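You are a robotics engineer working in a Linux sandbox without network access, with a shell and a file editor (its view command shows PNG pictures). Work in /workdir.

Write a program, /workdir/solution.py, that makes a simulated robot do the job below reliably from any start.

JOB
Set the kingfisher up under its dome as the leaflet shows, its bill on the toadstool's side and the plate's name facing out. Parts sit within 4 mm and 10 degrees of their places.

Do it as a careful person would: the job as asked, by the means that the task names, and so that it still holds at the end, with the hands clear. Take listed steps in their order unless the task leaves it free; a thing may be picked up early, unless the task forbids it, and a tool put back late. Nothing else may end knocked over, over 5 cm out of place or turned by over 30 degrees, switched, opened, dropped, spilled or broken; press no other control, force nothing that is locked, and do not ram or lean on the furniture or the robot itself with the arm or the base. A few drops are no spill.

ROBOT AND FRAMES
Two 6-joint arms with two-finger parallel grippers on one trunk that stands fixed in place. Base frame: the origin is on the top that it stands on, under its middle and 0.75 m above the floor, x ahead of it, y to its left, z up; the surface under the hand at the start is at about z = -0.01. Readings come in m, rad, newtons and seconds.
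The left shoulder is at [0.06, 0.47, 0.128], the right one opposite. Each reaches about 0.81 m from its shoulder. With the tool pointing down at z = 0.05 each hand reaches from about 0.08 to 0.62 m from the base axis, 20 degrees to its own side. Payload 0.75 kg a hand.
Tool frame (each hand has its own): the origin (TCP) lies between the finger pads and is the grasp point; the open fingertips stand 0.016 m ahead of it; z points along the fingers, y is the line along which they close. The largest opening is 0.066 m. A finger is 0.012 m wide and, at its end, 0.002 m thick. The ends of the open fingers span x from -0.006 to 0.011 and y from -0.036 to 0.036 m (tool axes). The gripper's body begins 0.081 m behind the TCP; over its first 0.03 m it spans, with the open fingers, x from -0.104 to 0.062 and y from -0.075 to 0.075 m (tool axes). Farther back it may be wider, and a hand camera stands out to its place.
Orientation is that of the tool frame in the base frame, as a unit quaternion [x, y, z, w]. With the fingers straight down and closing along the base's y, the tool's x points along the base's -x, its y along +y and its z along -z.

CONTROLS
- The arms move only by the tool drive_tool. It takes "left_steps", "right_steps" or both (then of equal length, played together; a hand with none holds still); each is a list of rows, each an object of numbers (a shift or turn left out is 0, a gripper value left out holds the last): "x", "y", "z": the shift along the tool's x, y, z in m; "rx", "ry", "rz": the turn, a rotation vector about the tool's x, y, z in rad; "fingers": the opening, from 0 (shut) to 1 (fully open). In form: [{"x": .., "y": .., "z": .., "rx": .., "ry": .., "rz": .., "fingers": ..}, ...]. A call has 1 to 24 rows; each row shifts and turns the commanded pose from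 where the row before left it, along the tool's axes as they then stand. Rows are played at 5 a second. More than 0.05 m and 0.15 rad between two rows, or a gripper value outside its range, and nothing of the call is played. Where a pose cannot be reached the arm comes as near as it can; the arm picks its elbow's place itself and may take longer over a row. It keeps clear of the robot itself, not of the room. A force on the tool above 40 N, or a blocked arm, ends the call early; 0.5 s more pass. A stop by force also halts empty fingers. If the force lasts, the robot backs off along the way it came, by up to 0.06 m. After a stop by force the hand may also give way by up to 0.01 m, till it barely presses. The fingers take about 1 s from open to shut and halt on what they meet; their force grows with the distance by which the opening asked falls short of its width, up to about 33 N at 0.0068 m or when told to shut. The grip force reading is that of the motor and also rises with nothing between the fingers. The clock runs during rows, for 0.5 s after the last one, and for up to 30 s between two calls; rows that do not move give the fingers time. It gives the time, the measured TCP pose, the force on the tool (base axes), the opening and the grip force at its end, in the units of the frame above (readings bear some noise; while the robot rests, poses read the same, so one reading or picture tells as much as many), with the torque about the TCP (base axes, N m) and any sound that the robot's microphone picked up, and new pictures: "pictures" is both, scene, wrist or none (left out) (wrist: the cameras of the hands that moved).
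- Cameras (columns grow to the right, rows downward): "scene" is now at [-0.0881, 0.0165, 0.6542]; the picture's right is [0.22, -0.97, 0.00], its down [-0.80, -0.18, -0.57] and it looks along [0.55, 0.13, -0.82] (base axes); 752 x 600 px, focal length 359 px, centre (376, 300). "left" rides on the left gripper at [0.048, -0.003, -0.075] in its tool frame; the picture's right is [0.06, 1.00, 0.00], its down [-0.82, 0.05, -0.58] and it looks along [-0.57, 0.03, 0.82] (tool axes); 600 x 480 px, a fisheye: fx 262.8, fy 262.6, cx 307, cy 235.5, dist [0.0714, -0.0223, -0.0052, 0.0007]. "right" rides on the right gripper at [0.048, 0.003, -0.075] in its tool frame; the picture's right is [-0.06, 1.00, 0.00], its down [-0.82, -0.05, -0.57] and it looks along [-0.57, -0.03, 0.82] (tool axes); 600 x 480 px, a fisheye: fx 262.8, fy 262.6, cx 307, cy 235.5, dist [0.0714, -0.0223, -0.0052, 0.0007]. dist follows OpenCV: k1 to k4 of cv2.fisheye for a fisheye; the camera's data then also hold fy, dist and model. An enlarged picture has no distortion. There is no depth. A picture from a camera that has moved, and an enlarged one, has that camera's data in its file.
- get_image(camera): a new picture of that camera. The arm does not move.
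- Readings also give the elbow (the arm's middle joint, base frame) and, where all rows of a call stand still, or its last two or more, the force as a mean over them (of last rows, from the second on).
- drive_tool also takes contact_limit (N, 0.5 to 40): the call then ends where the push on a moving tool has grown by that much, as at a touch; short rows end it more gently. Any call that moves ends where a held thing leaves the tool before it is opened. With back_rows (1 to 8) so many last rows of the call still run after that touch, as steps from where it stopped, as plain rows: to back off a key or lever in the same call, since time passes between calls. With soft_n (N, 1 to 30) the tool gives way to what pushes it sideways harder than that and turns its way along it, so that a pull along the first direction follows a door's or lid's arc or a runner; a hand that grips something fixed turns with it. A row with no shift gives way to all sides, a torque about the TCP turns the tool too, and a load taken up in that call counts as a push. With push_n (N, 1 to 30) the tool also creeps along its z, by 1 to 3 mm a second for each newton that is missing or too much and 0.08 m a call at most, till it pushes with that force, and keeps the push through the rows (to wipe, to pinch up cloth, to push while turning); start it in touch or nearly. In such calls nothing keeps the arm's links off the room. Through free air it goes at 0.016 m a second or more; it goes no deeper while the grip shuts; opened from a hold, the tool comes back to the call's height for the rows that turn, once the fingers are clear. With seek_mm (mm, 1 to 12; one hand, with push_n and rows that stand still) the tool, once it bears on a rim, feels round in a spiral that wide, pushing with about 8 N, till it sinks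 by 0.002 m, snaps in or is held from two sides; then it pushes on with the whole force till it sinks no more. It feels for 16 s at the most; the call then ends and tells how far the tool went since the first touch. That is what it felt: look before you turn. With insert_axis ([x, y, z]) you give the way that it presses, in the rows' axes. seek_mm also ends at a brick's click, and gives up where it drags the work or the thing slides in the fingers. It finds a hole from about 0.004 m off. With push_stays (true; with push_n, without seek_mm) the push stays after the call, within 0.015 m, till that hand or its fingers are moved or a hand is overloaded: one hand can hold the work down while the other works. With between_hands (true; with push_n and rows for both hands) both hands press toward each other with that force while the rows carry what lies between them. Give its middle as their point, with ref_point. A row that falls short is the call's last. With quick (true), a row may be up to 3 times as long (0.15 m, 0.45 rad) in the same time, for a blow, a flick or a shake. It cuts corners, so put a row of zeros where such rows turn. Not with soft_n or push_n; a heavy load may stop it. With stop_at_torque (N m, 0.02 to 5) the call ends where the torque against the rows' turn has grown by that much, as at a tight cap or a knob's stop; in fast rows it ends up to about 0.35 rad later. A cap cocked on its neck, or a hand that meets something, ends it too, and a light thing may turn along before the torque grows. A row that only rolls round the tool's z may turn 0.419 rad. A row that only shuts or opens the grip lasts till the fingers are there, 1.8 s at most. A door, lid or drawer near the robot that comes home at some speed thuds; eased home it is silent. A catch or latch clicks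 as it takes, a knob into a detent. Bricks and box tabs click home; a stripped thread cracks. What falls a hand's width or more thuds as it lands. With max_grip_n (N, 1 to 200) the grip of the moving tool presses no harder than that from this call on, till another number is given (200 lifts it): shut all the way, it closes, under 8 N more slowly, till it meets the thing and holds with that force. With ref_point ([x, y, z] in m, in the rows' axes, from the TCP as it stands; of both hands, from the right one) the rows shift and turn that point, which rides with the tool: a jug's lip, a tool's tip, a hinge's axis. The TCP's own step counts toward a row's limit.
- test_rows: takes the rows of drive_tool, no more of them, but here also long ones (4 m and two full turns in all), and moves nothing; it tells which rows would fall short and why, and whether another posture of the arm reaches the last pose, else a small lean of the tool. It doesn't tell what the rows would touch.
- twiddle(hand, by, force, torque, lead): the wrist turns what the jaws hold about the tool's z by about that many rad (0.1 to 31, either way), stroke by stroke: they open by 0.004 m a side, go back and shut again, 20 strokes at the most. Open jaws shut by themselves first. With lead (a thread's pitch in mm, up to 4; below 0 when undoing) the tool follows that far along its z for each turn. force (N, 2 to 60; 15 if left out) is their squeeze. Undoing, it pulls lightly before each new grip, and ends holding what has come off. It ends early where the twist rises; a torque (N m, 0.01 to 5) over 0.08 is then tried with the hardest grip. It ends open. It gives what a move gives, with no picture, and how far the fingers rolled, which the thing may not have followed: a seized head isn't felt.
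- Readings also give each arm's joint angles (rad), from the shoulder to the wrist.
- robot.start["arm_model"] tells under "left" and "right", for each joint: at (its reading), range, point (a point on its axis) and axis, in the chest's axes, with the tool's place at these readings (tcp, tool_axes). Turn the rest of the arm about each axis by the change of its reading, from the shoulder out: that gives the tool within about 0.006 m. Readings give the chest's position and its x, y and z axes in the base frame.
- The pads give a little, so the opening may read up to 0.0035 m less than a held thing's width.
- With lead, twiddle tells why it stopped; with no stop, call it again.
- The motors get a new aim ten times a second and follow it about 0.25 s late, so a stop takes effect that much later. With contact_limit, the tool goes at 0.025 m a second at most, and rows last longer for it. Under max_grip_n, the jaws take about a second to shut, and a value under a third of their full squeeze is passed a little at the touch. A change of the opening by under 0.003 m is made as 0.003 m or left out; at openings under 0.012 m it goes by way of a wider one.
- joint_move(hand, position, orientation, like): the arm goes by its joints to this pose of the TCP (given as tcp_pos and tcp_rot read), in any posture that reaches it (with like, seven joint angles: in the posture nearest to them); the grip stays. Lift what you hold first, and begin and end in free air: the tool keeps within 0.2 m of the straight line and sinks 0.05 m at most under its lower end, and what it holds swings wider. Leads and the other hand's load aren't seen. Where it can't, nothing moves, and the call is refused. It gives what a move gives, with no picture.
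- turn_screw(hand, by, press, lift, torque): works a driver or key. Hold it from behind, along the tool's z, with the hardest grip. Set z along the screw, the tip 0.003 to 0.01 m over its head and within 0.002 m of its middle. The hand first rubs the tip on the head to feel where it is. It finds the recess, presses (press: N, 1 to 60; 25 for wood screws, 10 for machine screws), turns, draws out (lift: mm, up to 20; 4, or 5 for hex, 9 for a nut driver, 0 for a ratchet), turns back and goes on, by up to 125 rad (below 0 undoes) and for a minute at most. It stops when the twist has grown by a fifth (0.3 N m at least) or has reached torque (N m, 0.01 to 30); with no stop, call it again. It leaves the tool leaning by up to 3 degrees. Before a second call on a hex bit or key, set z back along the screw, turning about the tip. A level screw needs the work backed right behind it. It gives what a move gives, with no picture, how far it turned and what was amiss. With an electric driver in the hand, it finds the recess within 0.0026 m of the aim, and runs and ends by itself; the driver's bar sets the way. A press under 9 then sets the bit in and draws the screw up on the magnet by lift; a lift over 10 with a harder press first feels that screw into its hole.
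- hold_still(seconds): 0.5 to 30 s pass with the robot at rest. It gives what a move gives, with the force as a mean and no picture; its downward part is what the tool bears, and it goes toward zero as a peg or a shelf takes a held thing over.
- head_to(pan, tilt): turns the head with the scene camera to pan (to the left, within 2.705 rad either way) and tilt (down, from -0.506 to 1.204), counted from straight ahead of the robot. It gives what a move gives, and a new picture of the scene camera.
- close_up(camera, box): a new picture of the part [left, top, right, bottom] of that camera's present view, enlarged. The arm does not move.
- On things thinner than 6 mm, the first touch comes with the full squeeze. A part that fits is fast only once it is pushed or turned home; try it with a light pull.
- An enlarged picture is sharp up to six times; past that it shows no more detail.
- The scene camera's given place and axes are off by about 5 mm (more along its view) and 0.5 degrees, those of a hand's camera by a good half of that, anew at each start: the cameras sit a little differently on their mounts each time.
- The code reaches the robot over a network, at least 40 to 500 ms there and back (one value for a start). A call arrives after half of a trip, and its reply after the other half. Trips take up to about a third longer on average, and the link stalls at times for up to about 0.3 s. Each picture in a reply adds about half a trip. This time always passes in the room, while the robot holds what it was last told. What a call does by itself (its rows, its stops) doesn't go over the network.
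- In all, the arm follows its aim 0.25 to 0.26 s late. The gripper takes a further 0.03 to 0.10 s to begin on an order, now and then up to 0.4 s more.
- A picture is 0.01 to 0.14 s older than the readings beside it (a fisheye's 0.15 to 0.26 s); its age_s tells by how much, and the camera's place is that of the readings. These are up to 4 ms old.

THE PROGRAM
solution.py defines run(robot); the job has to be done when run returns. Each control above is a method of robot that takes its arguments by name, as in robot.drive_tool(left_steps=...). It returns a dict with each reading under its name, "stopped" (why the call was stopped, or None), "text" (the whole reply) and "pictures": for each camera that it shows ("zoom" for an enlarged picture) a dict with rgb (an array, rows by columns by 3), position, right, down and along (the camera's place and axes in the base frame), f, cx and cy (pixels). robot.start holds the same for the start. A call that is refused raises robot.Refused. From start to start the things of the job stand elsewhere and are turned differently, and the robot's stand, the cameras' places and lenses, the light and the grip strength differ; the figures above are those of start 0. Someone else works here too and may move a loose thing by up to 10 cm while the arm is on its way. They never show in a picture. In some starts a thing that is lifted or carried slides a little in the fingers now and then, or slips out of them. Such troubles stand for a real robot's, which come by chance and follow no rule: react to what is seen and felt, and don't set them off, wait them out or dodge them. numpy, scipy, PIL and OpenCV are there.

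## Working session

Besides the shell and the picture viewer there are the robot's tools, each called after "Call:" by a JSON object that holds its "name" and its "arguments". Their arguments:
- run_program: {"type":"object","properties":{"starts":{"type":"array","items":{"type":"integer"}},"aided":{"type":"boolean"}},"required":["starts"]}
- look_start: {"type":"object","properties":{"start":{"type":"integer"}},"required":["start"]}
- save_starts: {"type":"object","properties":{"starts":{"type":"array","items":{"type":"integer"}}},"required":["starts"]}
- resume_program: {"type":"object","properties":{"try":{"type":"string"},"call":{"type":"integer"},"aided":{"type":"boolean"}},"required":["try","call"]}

Start 0 reads:
t: 0.0
left_tcp_pos: [0.3029, 0.3482, 0.3099]
left_tcp_rot: [0.001, 1.0, 0.002, -0.004]
left_contact_force: [-0.3, -0.7, -0.4]
left_wrist_torque: [-0.03, 0.01, 0.03]
left_opening: 0.0659
left_gripper_force: 0.2
left_joint angles: [0.464, -0.251, 0.0, 1.566, 0.002, 1.836, 0.463]
left_elbow: [0.0451, 0.478, 0.433]
right_tcp_pos: [0.3957, -0.4693, 0.204]
right_tcp_rot: [-0.002, 1.0, 0.001, -0.005]
right_contact_force: [0.1, 0.2, -0.6]
right_wrist_torque: [0.01, 0.01, 0.01]
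right_opening: 0.0659
right_gripper_force: 0.1
right_joint angles: [0.002, -0.068, 0.0, 1.73, 0.002, 1.491, -0.003]
right_elbow: [0.0989, -0.47, 0.431]
chest position: [0.0002, -0.0001, 0.1279]
chest axes: [[1.0, 0.0, 0.0], [0.0, 1.0, 0.0], [0.0, 0.0, 1.0]]
head pan, tilt: [0.227, 0.967]
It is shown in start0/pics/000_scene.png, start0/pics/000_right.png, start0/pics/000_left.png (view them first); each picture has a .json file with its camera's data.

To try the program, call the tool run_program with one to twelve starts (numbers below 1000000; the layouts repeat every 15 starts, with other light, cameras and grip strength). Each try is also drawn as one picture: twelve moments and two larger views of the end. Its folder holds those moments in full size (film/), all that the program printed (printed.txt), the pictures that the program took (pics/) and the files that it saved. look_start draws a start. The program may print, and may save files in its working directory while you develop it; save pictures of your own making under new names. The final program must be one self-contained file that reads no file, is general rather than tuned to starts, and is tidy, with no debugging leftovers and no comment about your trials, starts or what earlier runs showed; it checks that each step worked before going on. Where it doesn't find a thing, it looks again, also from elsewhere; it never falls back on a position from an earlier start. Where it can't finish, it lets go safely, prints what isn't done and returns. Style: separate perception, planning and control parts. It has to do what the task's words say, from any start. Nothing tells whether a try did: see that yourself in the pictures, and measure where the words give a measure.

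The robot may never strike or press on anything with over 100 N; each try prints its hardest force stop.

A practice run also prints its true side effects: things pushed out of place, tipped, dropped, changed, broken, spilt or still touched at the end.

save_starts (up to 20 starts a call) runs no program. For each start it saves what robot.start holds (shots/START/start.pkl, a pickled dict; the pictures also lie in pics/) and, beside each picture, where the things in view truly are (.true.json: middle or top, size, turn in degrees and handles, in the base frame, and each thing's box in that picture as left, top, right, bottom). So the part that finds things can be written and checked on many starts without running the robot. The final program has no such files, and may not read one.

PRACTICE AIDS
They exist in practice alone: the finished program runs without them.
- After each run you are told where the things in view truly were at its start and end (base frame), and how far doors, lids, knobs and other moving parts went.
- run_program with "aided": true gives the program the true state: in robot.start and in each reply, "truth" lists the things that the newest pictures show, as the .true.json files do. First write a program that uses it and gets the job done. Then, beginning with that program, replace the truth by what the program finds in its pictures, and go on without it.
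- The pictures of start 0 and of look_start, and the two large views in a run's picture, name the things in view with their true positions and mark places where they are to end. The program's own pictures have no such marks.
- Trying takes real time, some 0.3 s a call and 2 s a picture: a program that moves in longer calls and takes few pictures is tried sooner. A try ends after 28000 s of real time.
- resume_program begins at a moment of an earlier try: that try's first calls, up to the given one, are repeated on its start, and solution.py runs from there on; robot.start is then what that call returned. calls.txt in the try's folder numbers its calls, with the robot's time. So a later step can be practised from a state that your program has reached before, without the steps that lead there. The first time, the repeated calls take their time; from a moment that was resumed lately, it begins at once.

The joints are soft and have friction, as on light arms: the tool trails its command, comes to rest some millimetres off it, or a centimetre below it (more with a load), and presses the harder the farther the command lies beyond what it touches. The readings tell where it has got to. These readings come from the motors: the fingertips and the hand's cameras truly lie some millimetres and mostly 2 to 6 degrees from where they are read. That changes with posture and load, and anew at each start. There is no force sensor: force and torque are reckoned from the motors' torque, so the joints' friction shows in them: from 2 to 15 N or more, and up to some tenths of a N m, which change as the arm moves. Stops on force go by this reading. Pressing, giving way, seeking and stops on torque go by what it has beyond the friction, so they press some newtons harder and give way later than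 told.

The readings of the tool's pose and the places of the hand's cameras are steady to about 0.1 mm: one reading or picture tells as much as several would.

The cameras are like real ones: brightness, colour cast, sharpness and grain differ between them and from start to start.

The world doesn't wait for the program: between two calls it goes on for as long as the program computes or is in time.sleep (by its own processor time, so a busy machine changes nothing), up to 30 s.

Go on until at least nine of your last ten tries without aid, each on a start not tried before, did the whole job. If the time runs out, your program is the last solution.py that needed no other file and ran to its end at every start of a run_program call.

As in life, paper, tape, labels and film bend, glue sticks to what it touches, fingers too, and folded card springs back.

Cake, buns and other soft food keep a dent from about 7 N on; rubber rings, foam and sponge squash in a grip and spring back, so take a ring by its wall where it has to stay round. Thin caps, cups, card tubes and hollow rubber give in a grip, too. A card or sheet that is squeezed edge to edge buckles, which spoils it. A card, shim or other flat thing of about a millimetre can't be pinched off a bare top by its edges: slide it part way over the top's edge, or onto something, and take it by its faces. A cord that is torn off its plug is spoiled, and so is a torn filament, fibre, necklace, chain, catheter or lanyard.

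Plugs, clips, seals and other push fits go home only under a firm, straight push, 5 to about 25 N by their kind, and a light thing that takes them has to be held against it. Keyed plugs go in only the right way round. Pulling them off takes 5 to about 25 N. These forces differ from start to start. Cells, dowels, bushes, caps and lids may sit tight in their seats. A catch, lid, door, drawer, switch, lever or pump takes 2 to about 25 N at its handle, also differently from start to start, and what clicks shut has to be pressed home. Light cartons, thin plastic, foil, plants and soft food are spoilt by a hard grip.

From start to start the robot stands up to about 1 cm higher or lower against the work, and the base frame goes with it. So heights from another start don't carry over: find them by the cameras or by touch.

```bash
cd /workdir; ls -laR . | head -50; cat start0/pics/*.json; nproc; python3 -V; pip list 2>/dev/null | head -50
```

```text
.:
total 16
drwxr-xr-x  4 agent agent 4096 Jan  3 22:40 .
drwxr-xr-x 22 root  root  4096 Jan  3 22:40 ..
drwxr-xr-x  2 agent agent 4096 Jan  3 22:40 pics
drwxr-xr-x  3 agent agent 4096 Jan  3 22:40 start0

./pics:
total 8
drwxr-xr-x 2 agent agent 4096 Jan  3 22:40 .
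drwxr-xr-x 4 agent agent 4096 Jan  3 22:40 ..

./start0:
total 12
drwxr-xr-x 3 agent agent 4096 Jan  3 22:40 .
drwxr-xr-x 4 agent agent 4096 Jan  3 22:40 ..
drwxr-xr-x 2 agent agent 4096 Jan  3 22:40 pics

./start0/pics:
total 1300
drwxr-xr-x 2 agent agent   4096 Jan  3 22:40 .
drwxr-xr-x 3 agent agent   4096 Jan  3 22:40 ..
-rw-r--r-- 1 agent agent    275 Jan  1  1970 000_left.json
-rw-r--r-- 1 agent agent 360114 Jan  1  1970 000_left.png
-rw-r--r-- 1 agent agent    276 Jan  1  1970 000_right.json
-rw-r--r-- 1 agent agent 402485 Jan  1  1970 000_right.png
-rw-r--r-- 1 agent agent    198 Jan  1  1970 000_scene.json
-rw-r--r-- 1 agent agent 540890 Jan  1  1970 000_scene.png
{"position": [0.2557, 0.3451, 0.3858], "right": [-0.0578, 0.9983, 0.0031], "down": [0.8213, 0.0458, 0.5686], "along": [0.5675, 0.0354, -0.8226], "f": 262.8, "cx": 307.0, "cy": 235.5, "fy": 262.6, "dist": [0.0714, -0.0223, -0.0052, 0.0007], "model": "fisheye", "age_s": 0.194}{"position": [0.3493, -0.4674, 0.2809], "right": [0.057, 0.9984, 0.0006], "down": [0.8235, -0.0474, 0.5654], "along": [0.5645, -0.0318, -0.8248], "f": 262.8, "cx": 307.0, "cy": 235.5, "fy": 262.6, "dist": [0.0714, -0.0223, -0.0052, 0.0007], "model": "fisheye", "age_s": 0.256}{"position": [-0.0881, 0.0165, 0.6542], "right": [0.2242, -0.9745, 0.0], "down": [-0.8021, -0.1845, -0.568], "along": [0.5535, 0.1273, -0.8231], "f": 359.0, "cx": 376.0, "cy": 300.0, "age_s": 0.049}2
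Python 3.13.15
```

View /workdir/start0/pics/000_scene.png

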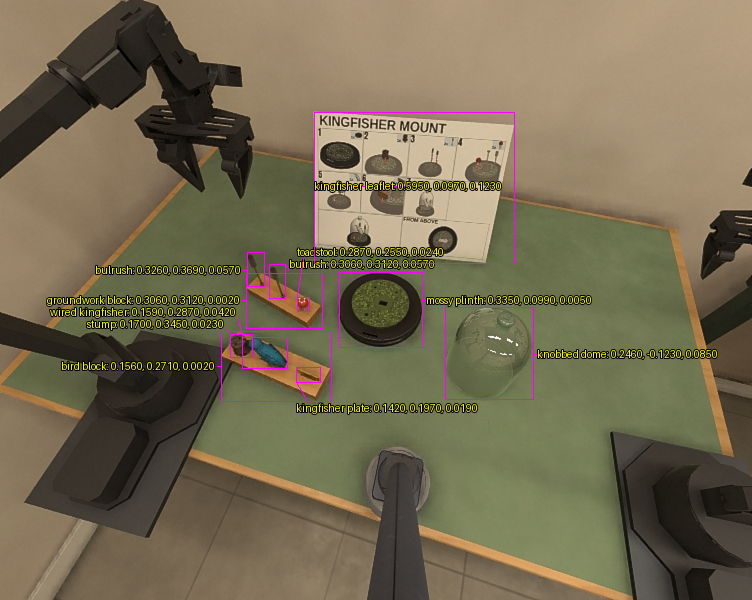

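View /workdir/start0/pics/000_right.png

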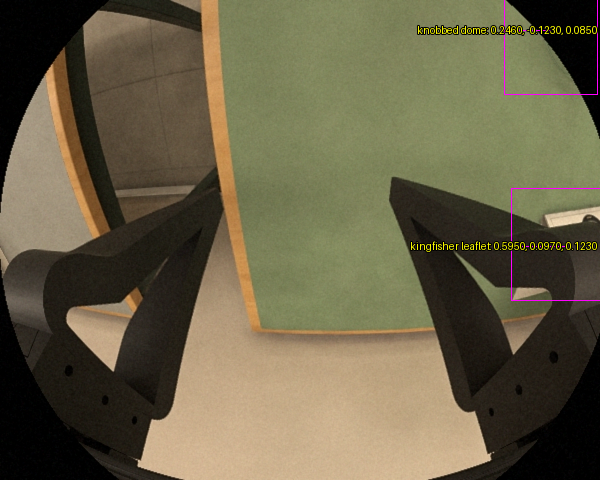

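View /workdir/start0/pics/000_left.png

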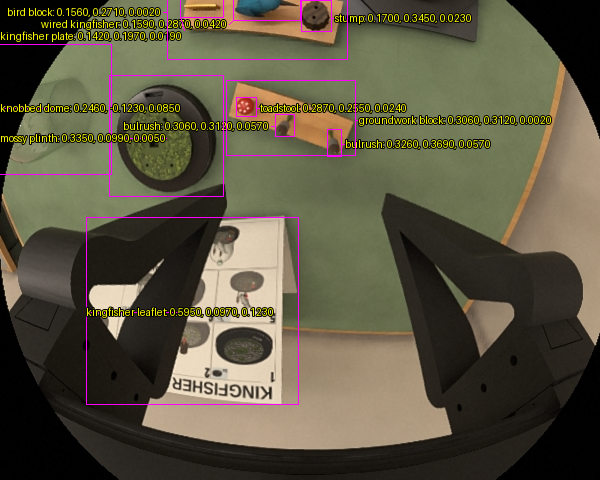

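Call:
{"name": "save_starts", "arguments": {"starts": [0,1,2,3,4,5,6,7,8,9,10,11,12,13,14]}}

```text
shots/0: start.pkl, pics/000_scene.true.json, pics/000_right.true.json, pics/000_left.true.json
shots/1: start.pkl, pics/000_scene.true.json, pics/000_right.true.json, pics/000_left.true.json
shots/2: start.pkl, pics/000_scene.true.json, pics/000_right.true.json, pics/000_left.true.json
shots/3: start.pkl, pics/000_scene.true.json, pics/000_right.true.json, pics/000_left.true.json
shots/4: start.pkl, pics/000_scene.true.json, pics/000_right.true.json, pics/000_left.true.json
shots/5: start.pkl, pics/000_scene.true.json, pics/000_right.true.json, pics/000_left.true.json
shots/6: start.pkl, pics/000_scene.true.json, pics/000_right.true.json, pics/000_left.true.json
shots/7: start.pkl, pics/000_scene.true.json, pics/000_right.true.json, pics/000_left.true.json
shots/8: start.pkl, pics/000_scene.true.json, pics/000_right.true.json, pics/000_left.true.json
shots/9: start.pkl, pics/000_scene.true.json, pics/000_right.true.json, pics/000_left.true.json
shots/10: start.pkl, pics/000_scene.true.json, pics/000_right.true.json, pics/000_left.true.json
shots/11: start.pkl, pics/000_scene.true.json, pics/000_right.true.json, pics/000_left.true.json
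shots/12: start.pkl, pics/000_scene.true.json, pics/000_right.true.json, pics/000_left.true.json
shots/13: start.pkl, pics/000_scene.true.json, pics/000_right.true.json, pics/000_left.true.json
shots/14: start.pkl, pics/000_scene.true.json, pics/000_right.true.json, pics/000_left.true.json
```

```bash
cd /workdir; cat > solution.py <<'E'
def run(robot):
    print(robot.start['text'])
    print(robot.start.keys())
    print(robot.start['arm_model'])
    print(robot.start.get('truth'))
    for b in ([305,105,520,275],[312,120,412,200],[400,125,510,210],[310,165,410,245],[390,170,490,265],[310,205,410,275],[335,265,430,350],[240,245,330,330],[220,325,335,405],[225,325,295,375],[285,355,335,395],[435,300,540,400]):
        r=robot.close_up(camera='scene',box=b)
    print(r['text'])
    print({k:v for k,v in r['pictures']['zoom'].items() if k!='rgb'})
E
```

```text
(no output)
```

Call:
{"name": "run_program", "arguments": {"starts": [0], "aided": true}}

```text
start 0: the program ran to its end; ended at 3 s after 12 calls; force stops 0; side effects: none; picture: runs/002_start0/film.png
truly, at the start (base frame, m): stump middle [0.17, 0.345, 0.023], turned -101.0 degrees; bulrush middle [0.326, 0.369, 0.057], turned -109.0 degrees; bulrush middle [0.306, 0.312, 0.057], turned -109.0 degrees; toadstool middle [0.287, 0.255, 0.024], turned -109.0 degrees; wired kingfisher middle [0.159, 0.287, 0.042], turned -101.0 degrees; kingfisher plate middle [0.142, 0.197, 0.019], turned -101.0 degrees; knobbed dome middle [0.246, -0.123, 0.085], turned -120.0 degrees; groundwork block middle [0.306, 0.312, 0.002], turned -109.0 degrees; bird block middle [0.156, 0.271, 0.002], turned -101.0 degrees; mossy plinth middle [0.335, 0.099, 0.005], turned -94.0 degrees; kingfisher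 leaflet middle [0.595, 0.097, 0.123], turned -84.0 degrees
truly, at the end (base frame, m): stump middle [0.17, 0.345, 0.023], turned -101.0 degrees; bulrush middle [0.326, 0.369, 0.057], turned -109.0 degrees; bulrush middle [0.306, 0.312, 0.057], turned -109.0 degrees; toadstool middle [0.287, 0.255, 0.024], turned -109.0 degrees; wired kingfisher middle [0.159, 0.287, 0.042], turned -101.0 degrees; kingfisher plate middle [0.142, 0.197, 0.019], turned -101.0 degrees; knobbed dome middle [0.246, -0.123, 0.085], turned -120.0 degrees; groundwork block middle [0.306, 0.312, 0.002], turned -109.0 degrees; bird block middle [0.156, 0.271, 0.002], turned -101.0 degrees; mossy plinth middle [0.335, 0.099, 0.005], turned -94.0 degrees; kingfisher leaflet middle [0.595, 0.097, 0.123], turned -84.0 degrees
, [0.03491, 3.10669], [-3.05433, 3.05433], [-1.8326, 2.19911], [-3.05433, 3.05433]], 'point': [[0.06, -0.47, -0.048], [0.06, -0.47, 0.0], [0.06, -0.47, 0.0], [0.0991, -0.47, 0.3034], [0.2982, -0.4697, 0.285], [0.3978, -0.4696, 0.2759], [0.3966, -0.4695, 0.1711]], 'axis': [[0.0, 0.0, 1.0], [-0.0012, 1.0, 0.0], [0.0, 0.0, 0.0], [-0.0012, 1.0, 0.0], [0.9958, 0.0012, -0.0917], [-0.0011, 1.0, 0.0012], [-0.0113, 0.0012, -0.9999]], 'slides': [False, False, False, False, False, False, False], 'tcp': [0.3956, -0.4694, 0.0761], 'tool_axes': [[-0.9999, -0.0034, 0.0105], [-0.0034, 1.0, 0.0012], [-0.0105, 0.0012, -0.9999]]}}
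[{'name': 'stump', 'centre': [0.17, 0.345, 0.023], 'size': [0.03, 0.03, 0.047], 'yaw': -101.0, 'tilt': 0, 'foot_top_z': [-0.001, 0.046]}, {'name': 'bulrush', 'centre': [0.326, 0.369, 0.057], 'size': [0.013, 0.013, 0.116], 'yaw': -109.0, 'tilt': 0, 'foot_top_z': [-0.001, 0.115]}, {'name': 'bulrush', 'centre': [0.306, 0.312, 0.057], 'size': [0.013, 0.013, 0.116], 'yaw': -109.0, 'tilt': 0, 'foot_top_z': [-0.001, 0.115]}, {'name': 'toadstool', 'centre': [0.287, 0.255, 0.024], 'size': [0.024, 0.024, 0.049], 'yaw': -109.0, 'tilt': 0, 'foot_top_z': [-0.001, 0.048]}, {'name': 'wired kingfisher', 'centre': [0.159, 0.287, 0.042], 'size': [0.079, 0.028, 0.085], 'yaw': -101.0, 'tilt': 4, 'foot_top_z': [-0.004, 0.087]}, {'name': 'kingfisher plate', 'centre': [0.142, 0.197, 0.019], 'size': [0.046, 0.004, 0.027], 'yaw': -101.0, 'tilt': 0, 'foot_top_z': [0.005, 0.032]}, {'name': 'knobbed dome', 'centre': [0.246, -0.123, 0.085], 'size': [0.136, 0.136, 0.189], 'yaw': -120.0, 'tilt': 0, 'foot_top_z': [-0.01, 0.179]}, {'name': 'groundwork block', 'centre': [0.306, 0.312, 0.002], 'size': [0.17, 0.05, 0.024], 'yaw': -109.0, 'tilt': 0, 'foot_top_z': [-0.01, 0.014]}, {'name': 'bird block', 'centre': [0.156, 0.271, 0.002], 'size': [0.21, 0.06, 0.024], 'yaw': -101.0, 'tilt': 0, 'foot_top_z': [-0.01, 0.014]}, {'name': 'mossy plinth', 'centre': [0.335, 0.099, 0.005], 'size': [0.184, 0.184, 0.03], 'yaw': -94.0, 'tilt': 0, 'foot_top_z': [-0.01, 0.02]}, {'name': 'kingfisher leaflet', 'centre': [0.595, 0.097, 0.123], 'size': [0.42, 0.193, 0.265], 'yaw': -84.0, 'tilt': 0, 'foot_top_z': [-0.01, 0.255]}]
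6.00 times; it has an f, cx and cy of its own
{'position': array([-0.0881,  0.0165,  0.6542]), 'right': array([ 0.2242, -0.9745,  0.    ]), 'down': array([-0.8021, -0.1845, -0.568 ]), 'along': array([ 0.5535,  0.1273, -0.8231]), 'f': 2153.9, 'cx': -293.0, 'cy': 0.0, 'age_s': 0.046}
```

```bash
cd /workdir; ls -R runs; cat runs/002_start0/printed.txt | head -40; cat runs/002_start0/calls.txt; cat shots/0/pics/000_scene.true.json; python3 -c "
import cv2,scipy,numpy;print(cv2.__version__,scipy.__version__,numpy.__version__)"; python3 -c "import matplotlib"; free -g
```

```text
runs:
002_start0

runs/002_start0:
calls.txt
film
film.png
pics
printed.txt
solution.py

runs/002_start0/film:
00_0s.png
01_0s.png
02_0s.png
03_0s.png
04_0s.png
05_0s.png
06_3s.png
07_3s.png
08_3s.png
09_3s.png
10_3s.png
11_3s.png

runs/002_start0/pics:
000_left.json
000_left.png
000_right.json
000_right.png
000_scene.json
000_scene.png
001_zoom.json
001_zoom.png
002_zoom.json
002_zoom.png
003_zoom.json
003_zoom.png
004_zoom.json
004_zoom.png
005_zoom.json
005_zoom.png
006_zoom.json
006_zoom.png
007_zoom.json
007_zoom.png
008_zoom.json
008_zoom.png
009_zoom.json
009_zoom.png
010_zoom.json
010_zoom.png
011_zoom.json
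011_zoom.png
012_zoom.json
012_zoom.png
t: 0.0
left_tcp_pos: [0.3029, 0.3482, 0.3099]
left_tcp_rot: [0.001, 1.0, 0.002, -0.004]
left_contact_force: [-0.3, -0.7, -0.4]
left_wrist_torque: [-0.03, 0.01, 0.03]
left_opening: 0.0659
left_gripper_force: 0.2
left_joint angles: [0.464, -0.251, 0.0, 1.566, 0.002, 1.836, 0.463]
left_elbow: [0.0451, 0.478, 0.433]
right_tcp_pos: [0.3957, -0.4693, 0.204]
right_tcp_rot: [-0.002, 1.0, 0.001, -0.005]
right_contact_force: [0.1, 0.2, -0.6]
right_wrist_torque: [0.01, 0.01, 0.01]
right_opening: 0.0659
right_gripper_force: 0.1
right_joint angles: [0.002, -0.068, 0.0, 1.73, 0.002, 1.491, -0.003]
right_elbow: [0.0989, -0.47, 0.431]
chest position: [0.0002, -0.0001, 0.1279]
chest axes: [[1.0, 0.0, 0.0], [0.0, 1.0, 0.0], [0.0, 0.0, 1.0]]
head pan, tilt: [0.227, 0.967]
dict_keys(['stopped', 'text', 't', 'left_tcp_pos', 'left_tcp_rot', 'left_contact_force', 'left_wrist_torque', 'left_opening', 'left_gripper_force', 'left_joint angles', 'left_elbow', 'right_tcp_pos', 'right_tcp_rot', 'right_contact_force', 'right_wrist_torque', 'right_opening', 'right_gripper_force', 'right_joint angles', 'right_elbow', 'chest position', 'chest axes', 'head pan, tilt', 'truth', 'pictures', 'arm_model'])
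{'left': {'at': [0.46461, -0.2515, 0.0, 1.56539, 0.00105, 1.83556, 0.46251], 'range': [[-3.05433, 3.05433], [-1.81514, 1.22173], [0.0, 0.0], [0.03491, 3.10669], [-3.05433, 3.05433], [-1.8326, 2.19911], [-3.05433, 3.05433]], 'point': [[0.06, 0.47, -0.048], [0.06, 0.47, 0.0], [0.06, 0.47, 0.0], [0.0448, 0.4776, 0.3054], [0.2177, 0.3909, 0.3562], [0.3042, 0.3476, 0.3817], [0.3034, 0.3479, 0.2769]], 'axis': [[0.0, 0.0, -1.0], [0.4481, 0.894, 0.0], [0.0, 0.0, 0.0], [0.4481, 0.894, 0.0], [-0.8646, 0.4334, -0.2541], [0.4483, 0.8939, -0.001], [0.0075, -0.0026, 1.0]], 'slides': [False, False, False, False, False, False, False], 'tcp': [0.3028, 0.3481, 0.1819], 'tool_axes': [[-1.0, 0.0015, 0.0067], [0.0015, 1.0, 0.0026], [-0.0067, 0.0026, -1.0]]}, 'right': {'at': [0.00122, -0.06789, 0.0, 1.73049, 0.00122, 1.49034, -0.00314], 'range': [[-3.05433, 3.05433], [-1.81514, 1.22173], [0.0, 0.0], [0.03491, 3.10669], [-3.05433, 3.05433], [-1.8326, 2.19911], [-3.05433, 3.05433]], 'point': [[0.06, -0.47, -0.048], [0.06, -0.47, 0.0], [0.06, -0.47, 0.0], [0.0991, -0.47, 0.3034], [0.2982, -0.4697, 0.285], [0.3978, -0.4696, 0.2759], [0.3966, -0.4695, 0.1711]], 'axis': [[0.0, 0.0, 1.0], [-0.0012, 1.0, 0.0], [0.0, 0.0, 0.0], [-0.0012, 1.0, 0.0], [0.9958, 0.0012, -0.0917], [-0.0011, 1.0, 0.0012], [-0.0113, 0.0012, -0.9999]], 'slides': [False, False, False, False, False, False, False], 'tcp': [0.3956, -0.4694, 0.0761], 'tool_axes': [[-0.9999, -0.0034, 0.0105], [-0.0034, 1.0, 0.0012], [-0.0105, 0.0012, -0.9999]]}}
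[{'name': 'stump', 'centre': [0.17, 0.345, 0.023], 'size': [0.03, 0.03, 0.047], 'yaw': -101.0, 'tilt': 0, 'foot_top_z': [-0.001, 0.046]}, {'name': 'bulrush', 'centre': [0.326, 0.369, 0.057], 'size': [0.013, 0.013, 0.116], 'yaw': -109.0, 'tilt': 0, 'foot_top_z': [-0.001, 0.115]}, {'name': 'bulrush', 'centre': [0.306, 0.312, 0.057], 'size': [0.013, 0.013, 0.116], 'yaw': -109.0, 'tilt': 0, 'foot_top_z': [-0.001, 0.115]}, {'name': 'toadstool', 'centre': [0.287, 0.255, 0.024], 'size': [0.024, 0.024, 0.049], 'yaw': -109.0, 'tilt': 0, 'foot_top_z': [-0.001, 0.048]}, {'name': 'wired kingfisher', 'centre': [0.159, 0.287, 0.042], 'size': [0.079, 0.028, 0.085], 'yaw': -101.0, 'tilt': 4, 'foot_top_z': [-0.004, 0.087]}, {'name': 'kingfisher plate', 'centre': [0.142, 0.197, 0.019], 'size': [0.046, 0.004, 0.027], 'yaw': -101.0, 'tilt': 0, 'foot_top_z': [0.005, 0.032]}, {'name': 'knobbed dome', 'centre': [0.246, -0.123, 0.085], 'size': [0.136, 0.136, 0.189], 'yaw': -120.0, 'tilt': 0, 'foot_top_z': [-0.01, 0.179]}, {'name': 'groundwork block', 'centre': [0.306, 0.312, 0.002], 'size': [0.17, 0.05, 0.024], 'yaw': -109.0, 'tilt': 0, 'foot_top_z': [-0.01, 0.014]}, {'name': 'bird block', 'centre': [0.156, 0.271, 0.002], 'size': [0.21, 0.06, 0.024], 'yaw': -101.0, 'tilt': 0, 'foot_top_z': [-0.01, 0.014]}, {'name': 'mossy plinth', 'centre': [0.335, 0.099, 0.005], 'size': [0.184, 0.184, 0.03], 'yaw': -94.0, 'tilt': 0, 'foot_top_z': [-0.01, 0.02]}, {'name': 'kingfisher leaflet', 'centre': [0.595, 0.097, 0.123], 'size': [0.42, 0.193, 0.265], 'yaw': -84.0, 'tilt': 0, 'foot_top_z': [-0.01, 0.255]}]
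6.00 times; it has an f, cx and cy of its own
{'position': array([-0.0881,  0.0165,  0.6542]), 'right': array([ 0.2242, -0.9745,  0.    ]), 'down': array([-0.8021, -0.1845, -0.568 ]), 'along': array([ 0.5535,  0.1273, -0.8231]), 'f': 2153.9, 'cx': -293.0, 'cy': 0.0, 'age_s': 0.046}
1 0.1 s close_up
2 0.4 s close_up
3 0.7 s close_up
4 0.9 s close_up
5 1.2 s close_up
6 1.5 s close_up
7 1.7 s close_up
8 2.0 s close_up
9 2.2 s close_up
10 2.5 s close_up
11 2.8 s close_up
12 3.0 s close_up
{"time_s": 0.0, "things": [{"name": "stump", "centre": [0.17, 0.345, 0.023], "size": [0.03, 0.03, 0.047], "yaw": -101.0, "tilt": 0, "foot_top_z": [-0.001, 0.046], "box": [230, 334, 252, 357]}, {"name": "bulrush", "centre": [0.326, 0.369, 0.057], "size": [0.013, 0.013, 0.116], "yaw": -109.0, "tilt": 0, "foot_top_z": [-0.001, 0.115], "box": [247, 252, 264, 286]}, {"name": "bulrush", "centre": [0.306, 0.312, 0.057], "size": [0.013, 0.013, 0.116], "yaw": -109.0, "tilt": 0, "foot_top_z": [-0.001, 0.115], "box": [269, 264, 285, 298]}, {"name": "toadstool", "centre": [0.287, 0.255, 0.024], "size": [0.024, 0.024, 0.049], "yaw": -109.0, "tilt": 0, "foot_top_z": [-0.001, 0.048], "box": [297, 297, 309, 311]}, {"name": "wired kingfisher", "centre": [0.159, 0.287, 0.042], "size": [0.079, 0.028, 0.085], "yaw": -101.0, "tilt": 4, "foot_top_z": [-0.004, 0.087], "box": [242, 337, 287, 368]}, {"name": "kingfisher plate", "centre": [0.142, 0.197, 0.019], "size": [0.046, 0.004, 0.027], "yaw": -101.0, "tilt": 0, "foot_top_z": [0.005, 0.032], "box": [296, 367, 320, 382]}, {"name": "knobbed dome", "centre": [0.246, -0.123, 0.085], "size": [0.136, 0.136, 0.189], "yaw": -120.0, "tilt": 0, "foot_top_z": [-0.01, 0.179], "box": [445, 307, 533, 399]}, {"name": "groundwork block", "centre": [0.306, 0.312, 0.002], "size":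 [0.17, 0.05, 0.024], "yaw": -109.0, "tilt": 0, "foot_top_z": [-0.01, 0.014], "box": [246, 273, 322, 328]}, {"name": "bird block", "centre": [0.156, 0.271, 0.002], "size": [0.21, 0.06, 0.024], "yaw": -101.0, "tilt": 0, "foot_top_z": [-0.01, 0.014], "box": [221, 331, 331, 401]}, {"name": "mossy plinth", "centre": [0.335, 0.099, 0.005], "size": [0.184, 0.184, 0.03], "yaw": -94.0, "tilt": 0, "foot_top_z": [-0.01, 0.02], "box": [339, 272, 422, 347]}, {"name": "kingfisher leaflet", "centre": [0.595, 0.097, 0.123], "size": [0.42, 0.193, 0.265], "yaw": -84.0, "tilt": 0, "foot_top_z": [-0.01, 0.255], "box": [314, 112, 514, 263]}]}4.12.0 1.16.1 2.3.5
               total        used        free      shared  buff/cache   available
Mem:               3           0           3           0           0           3
Swap:              0           0           0Traceback (most recent call last):
  File "<string>", line 1, in <module>
    import matplotlib
ModuleNotFoundError: No module named 'matplotlib'
```

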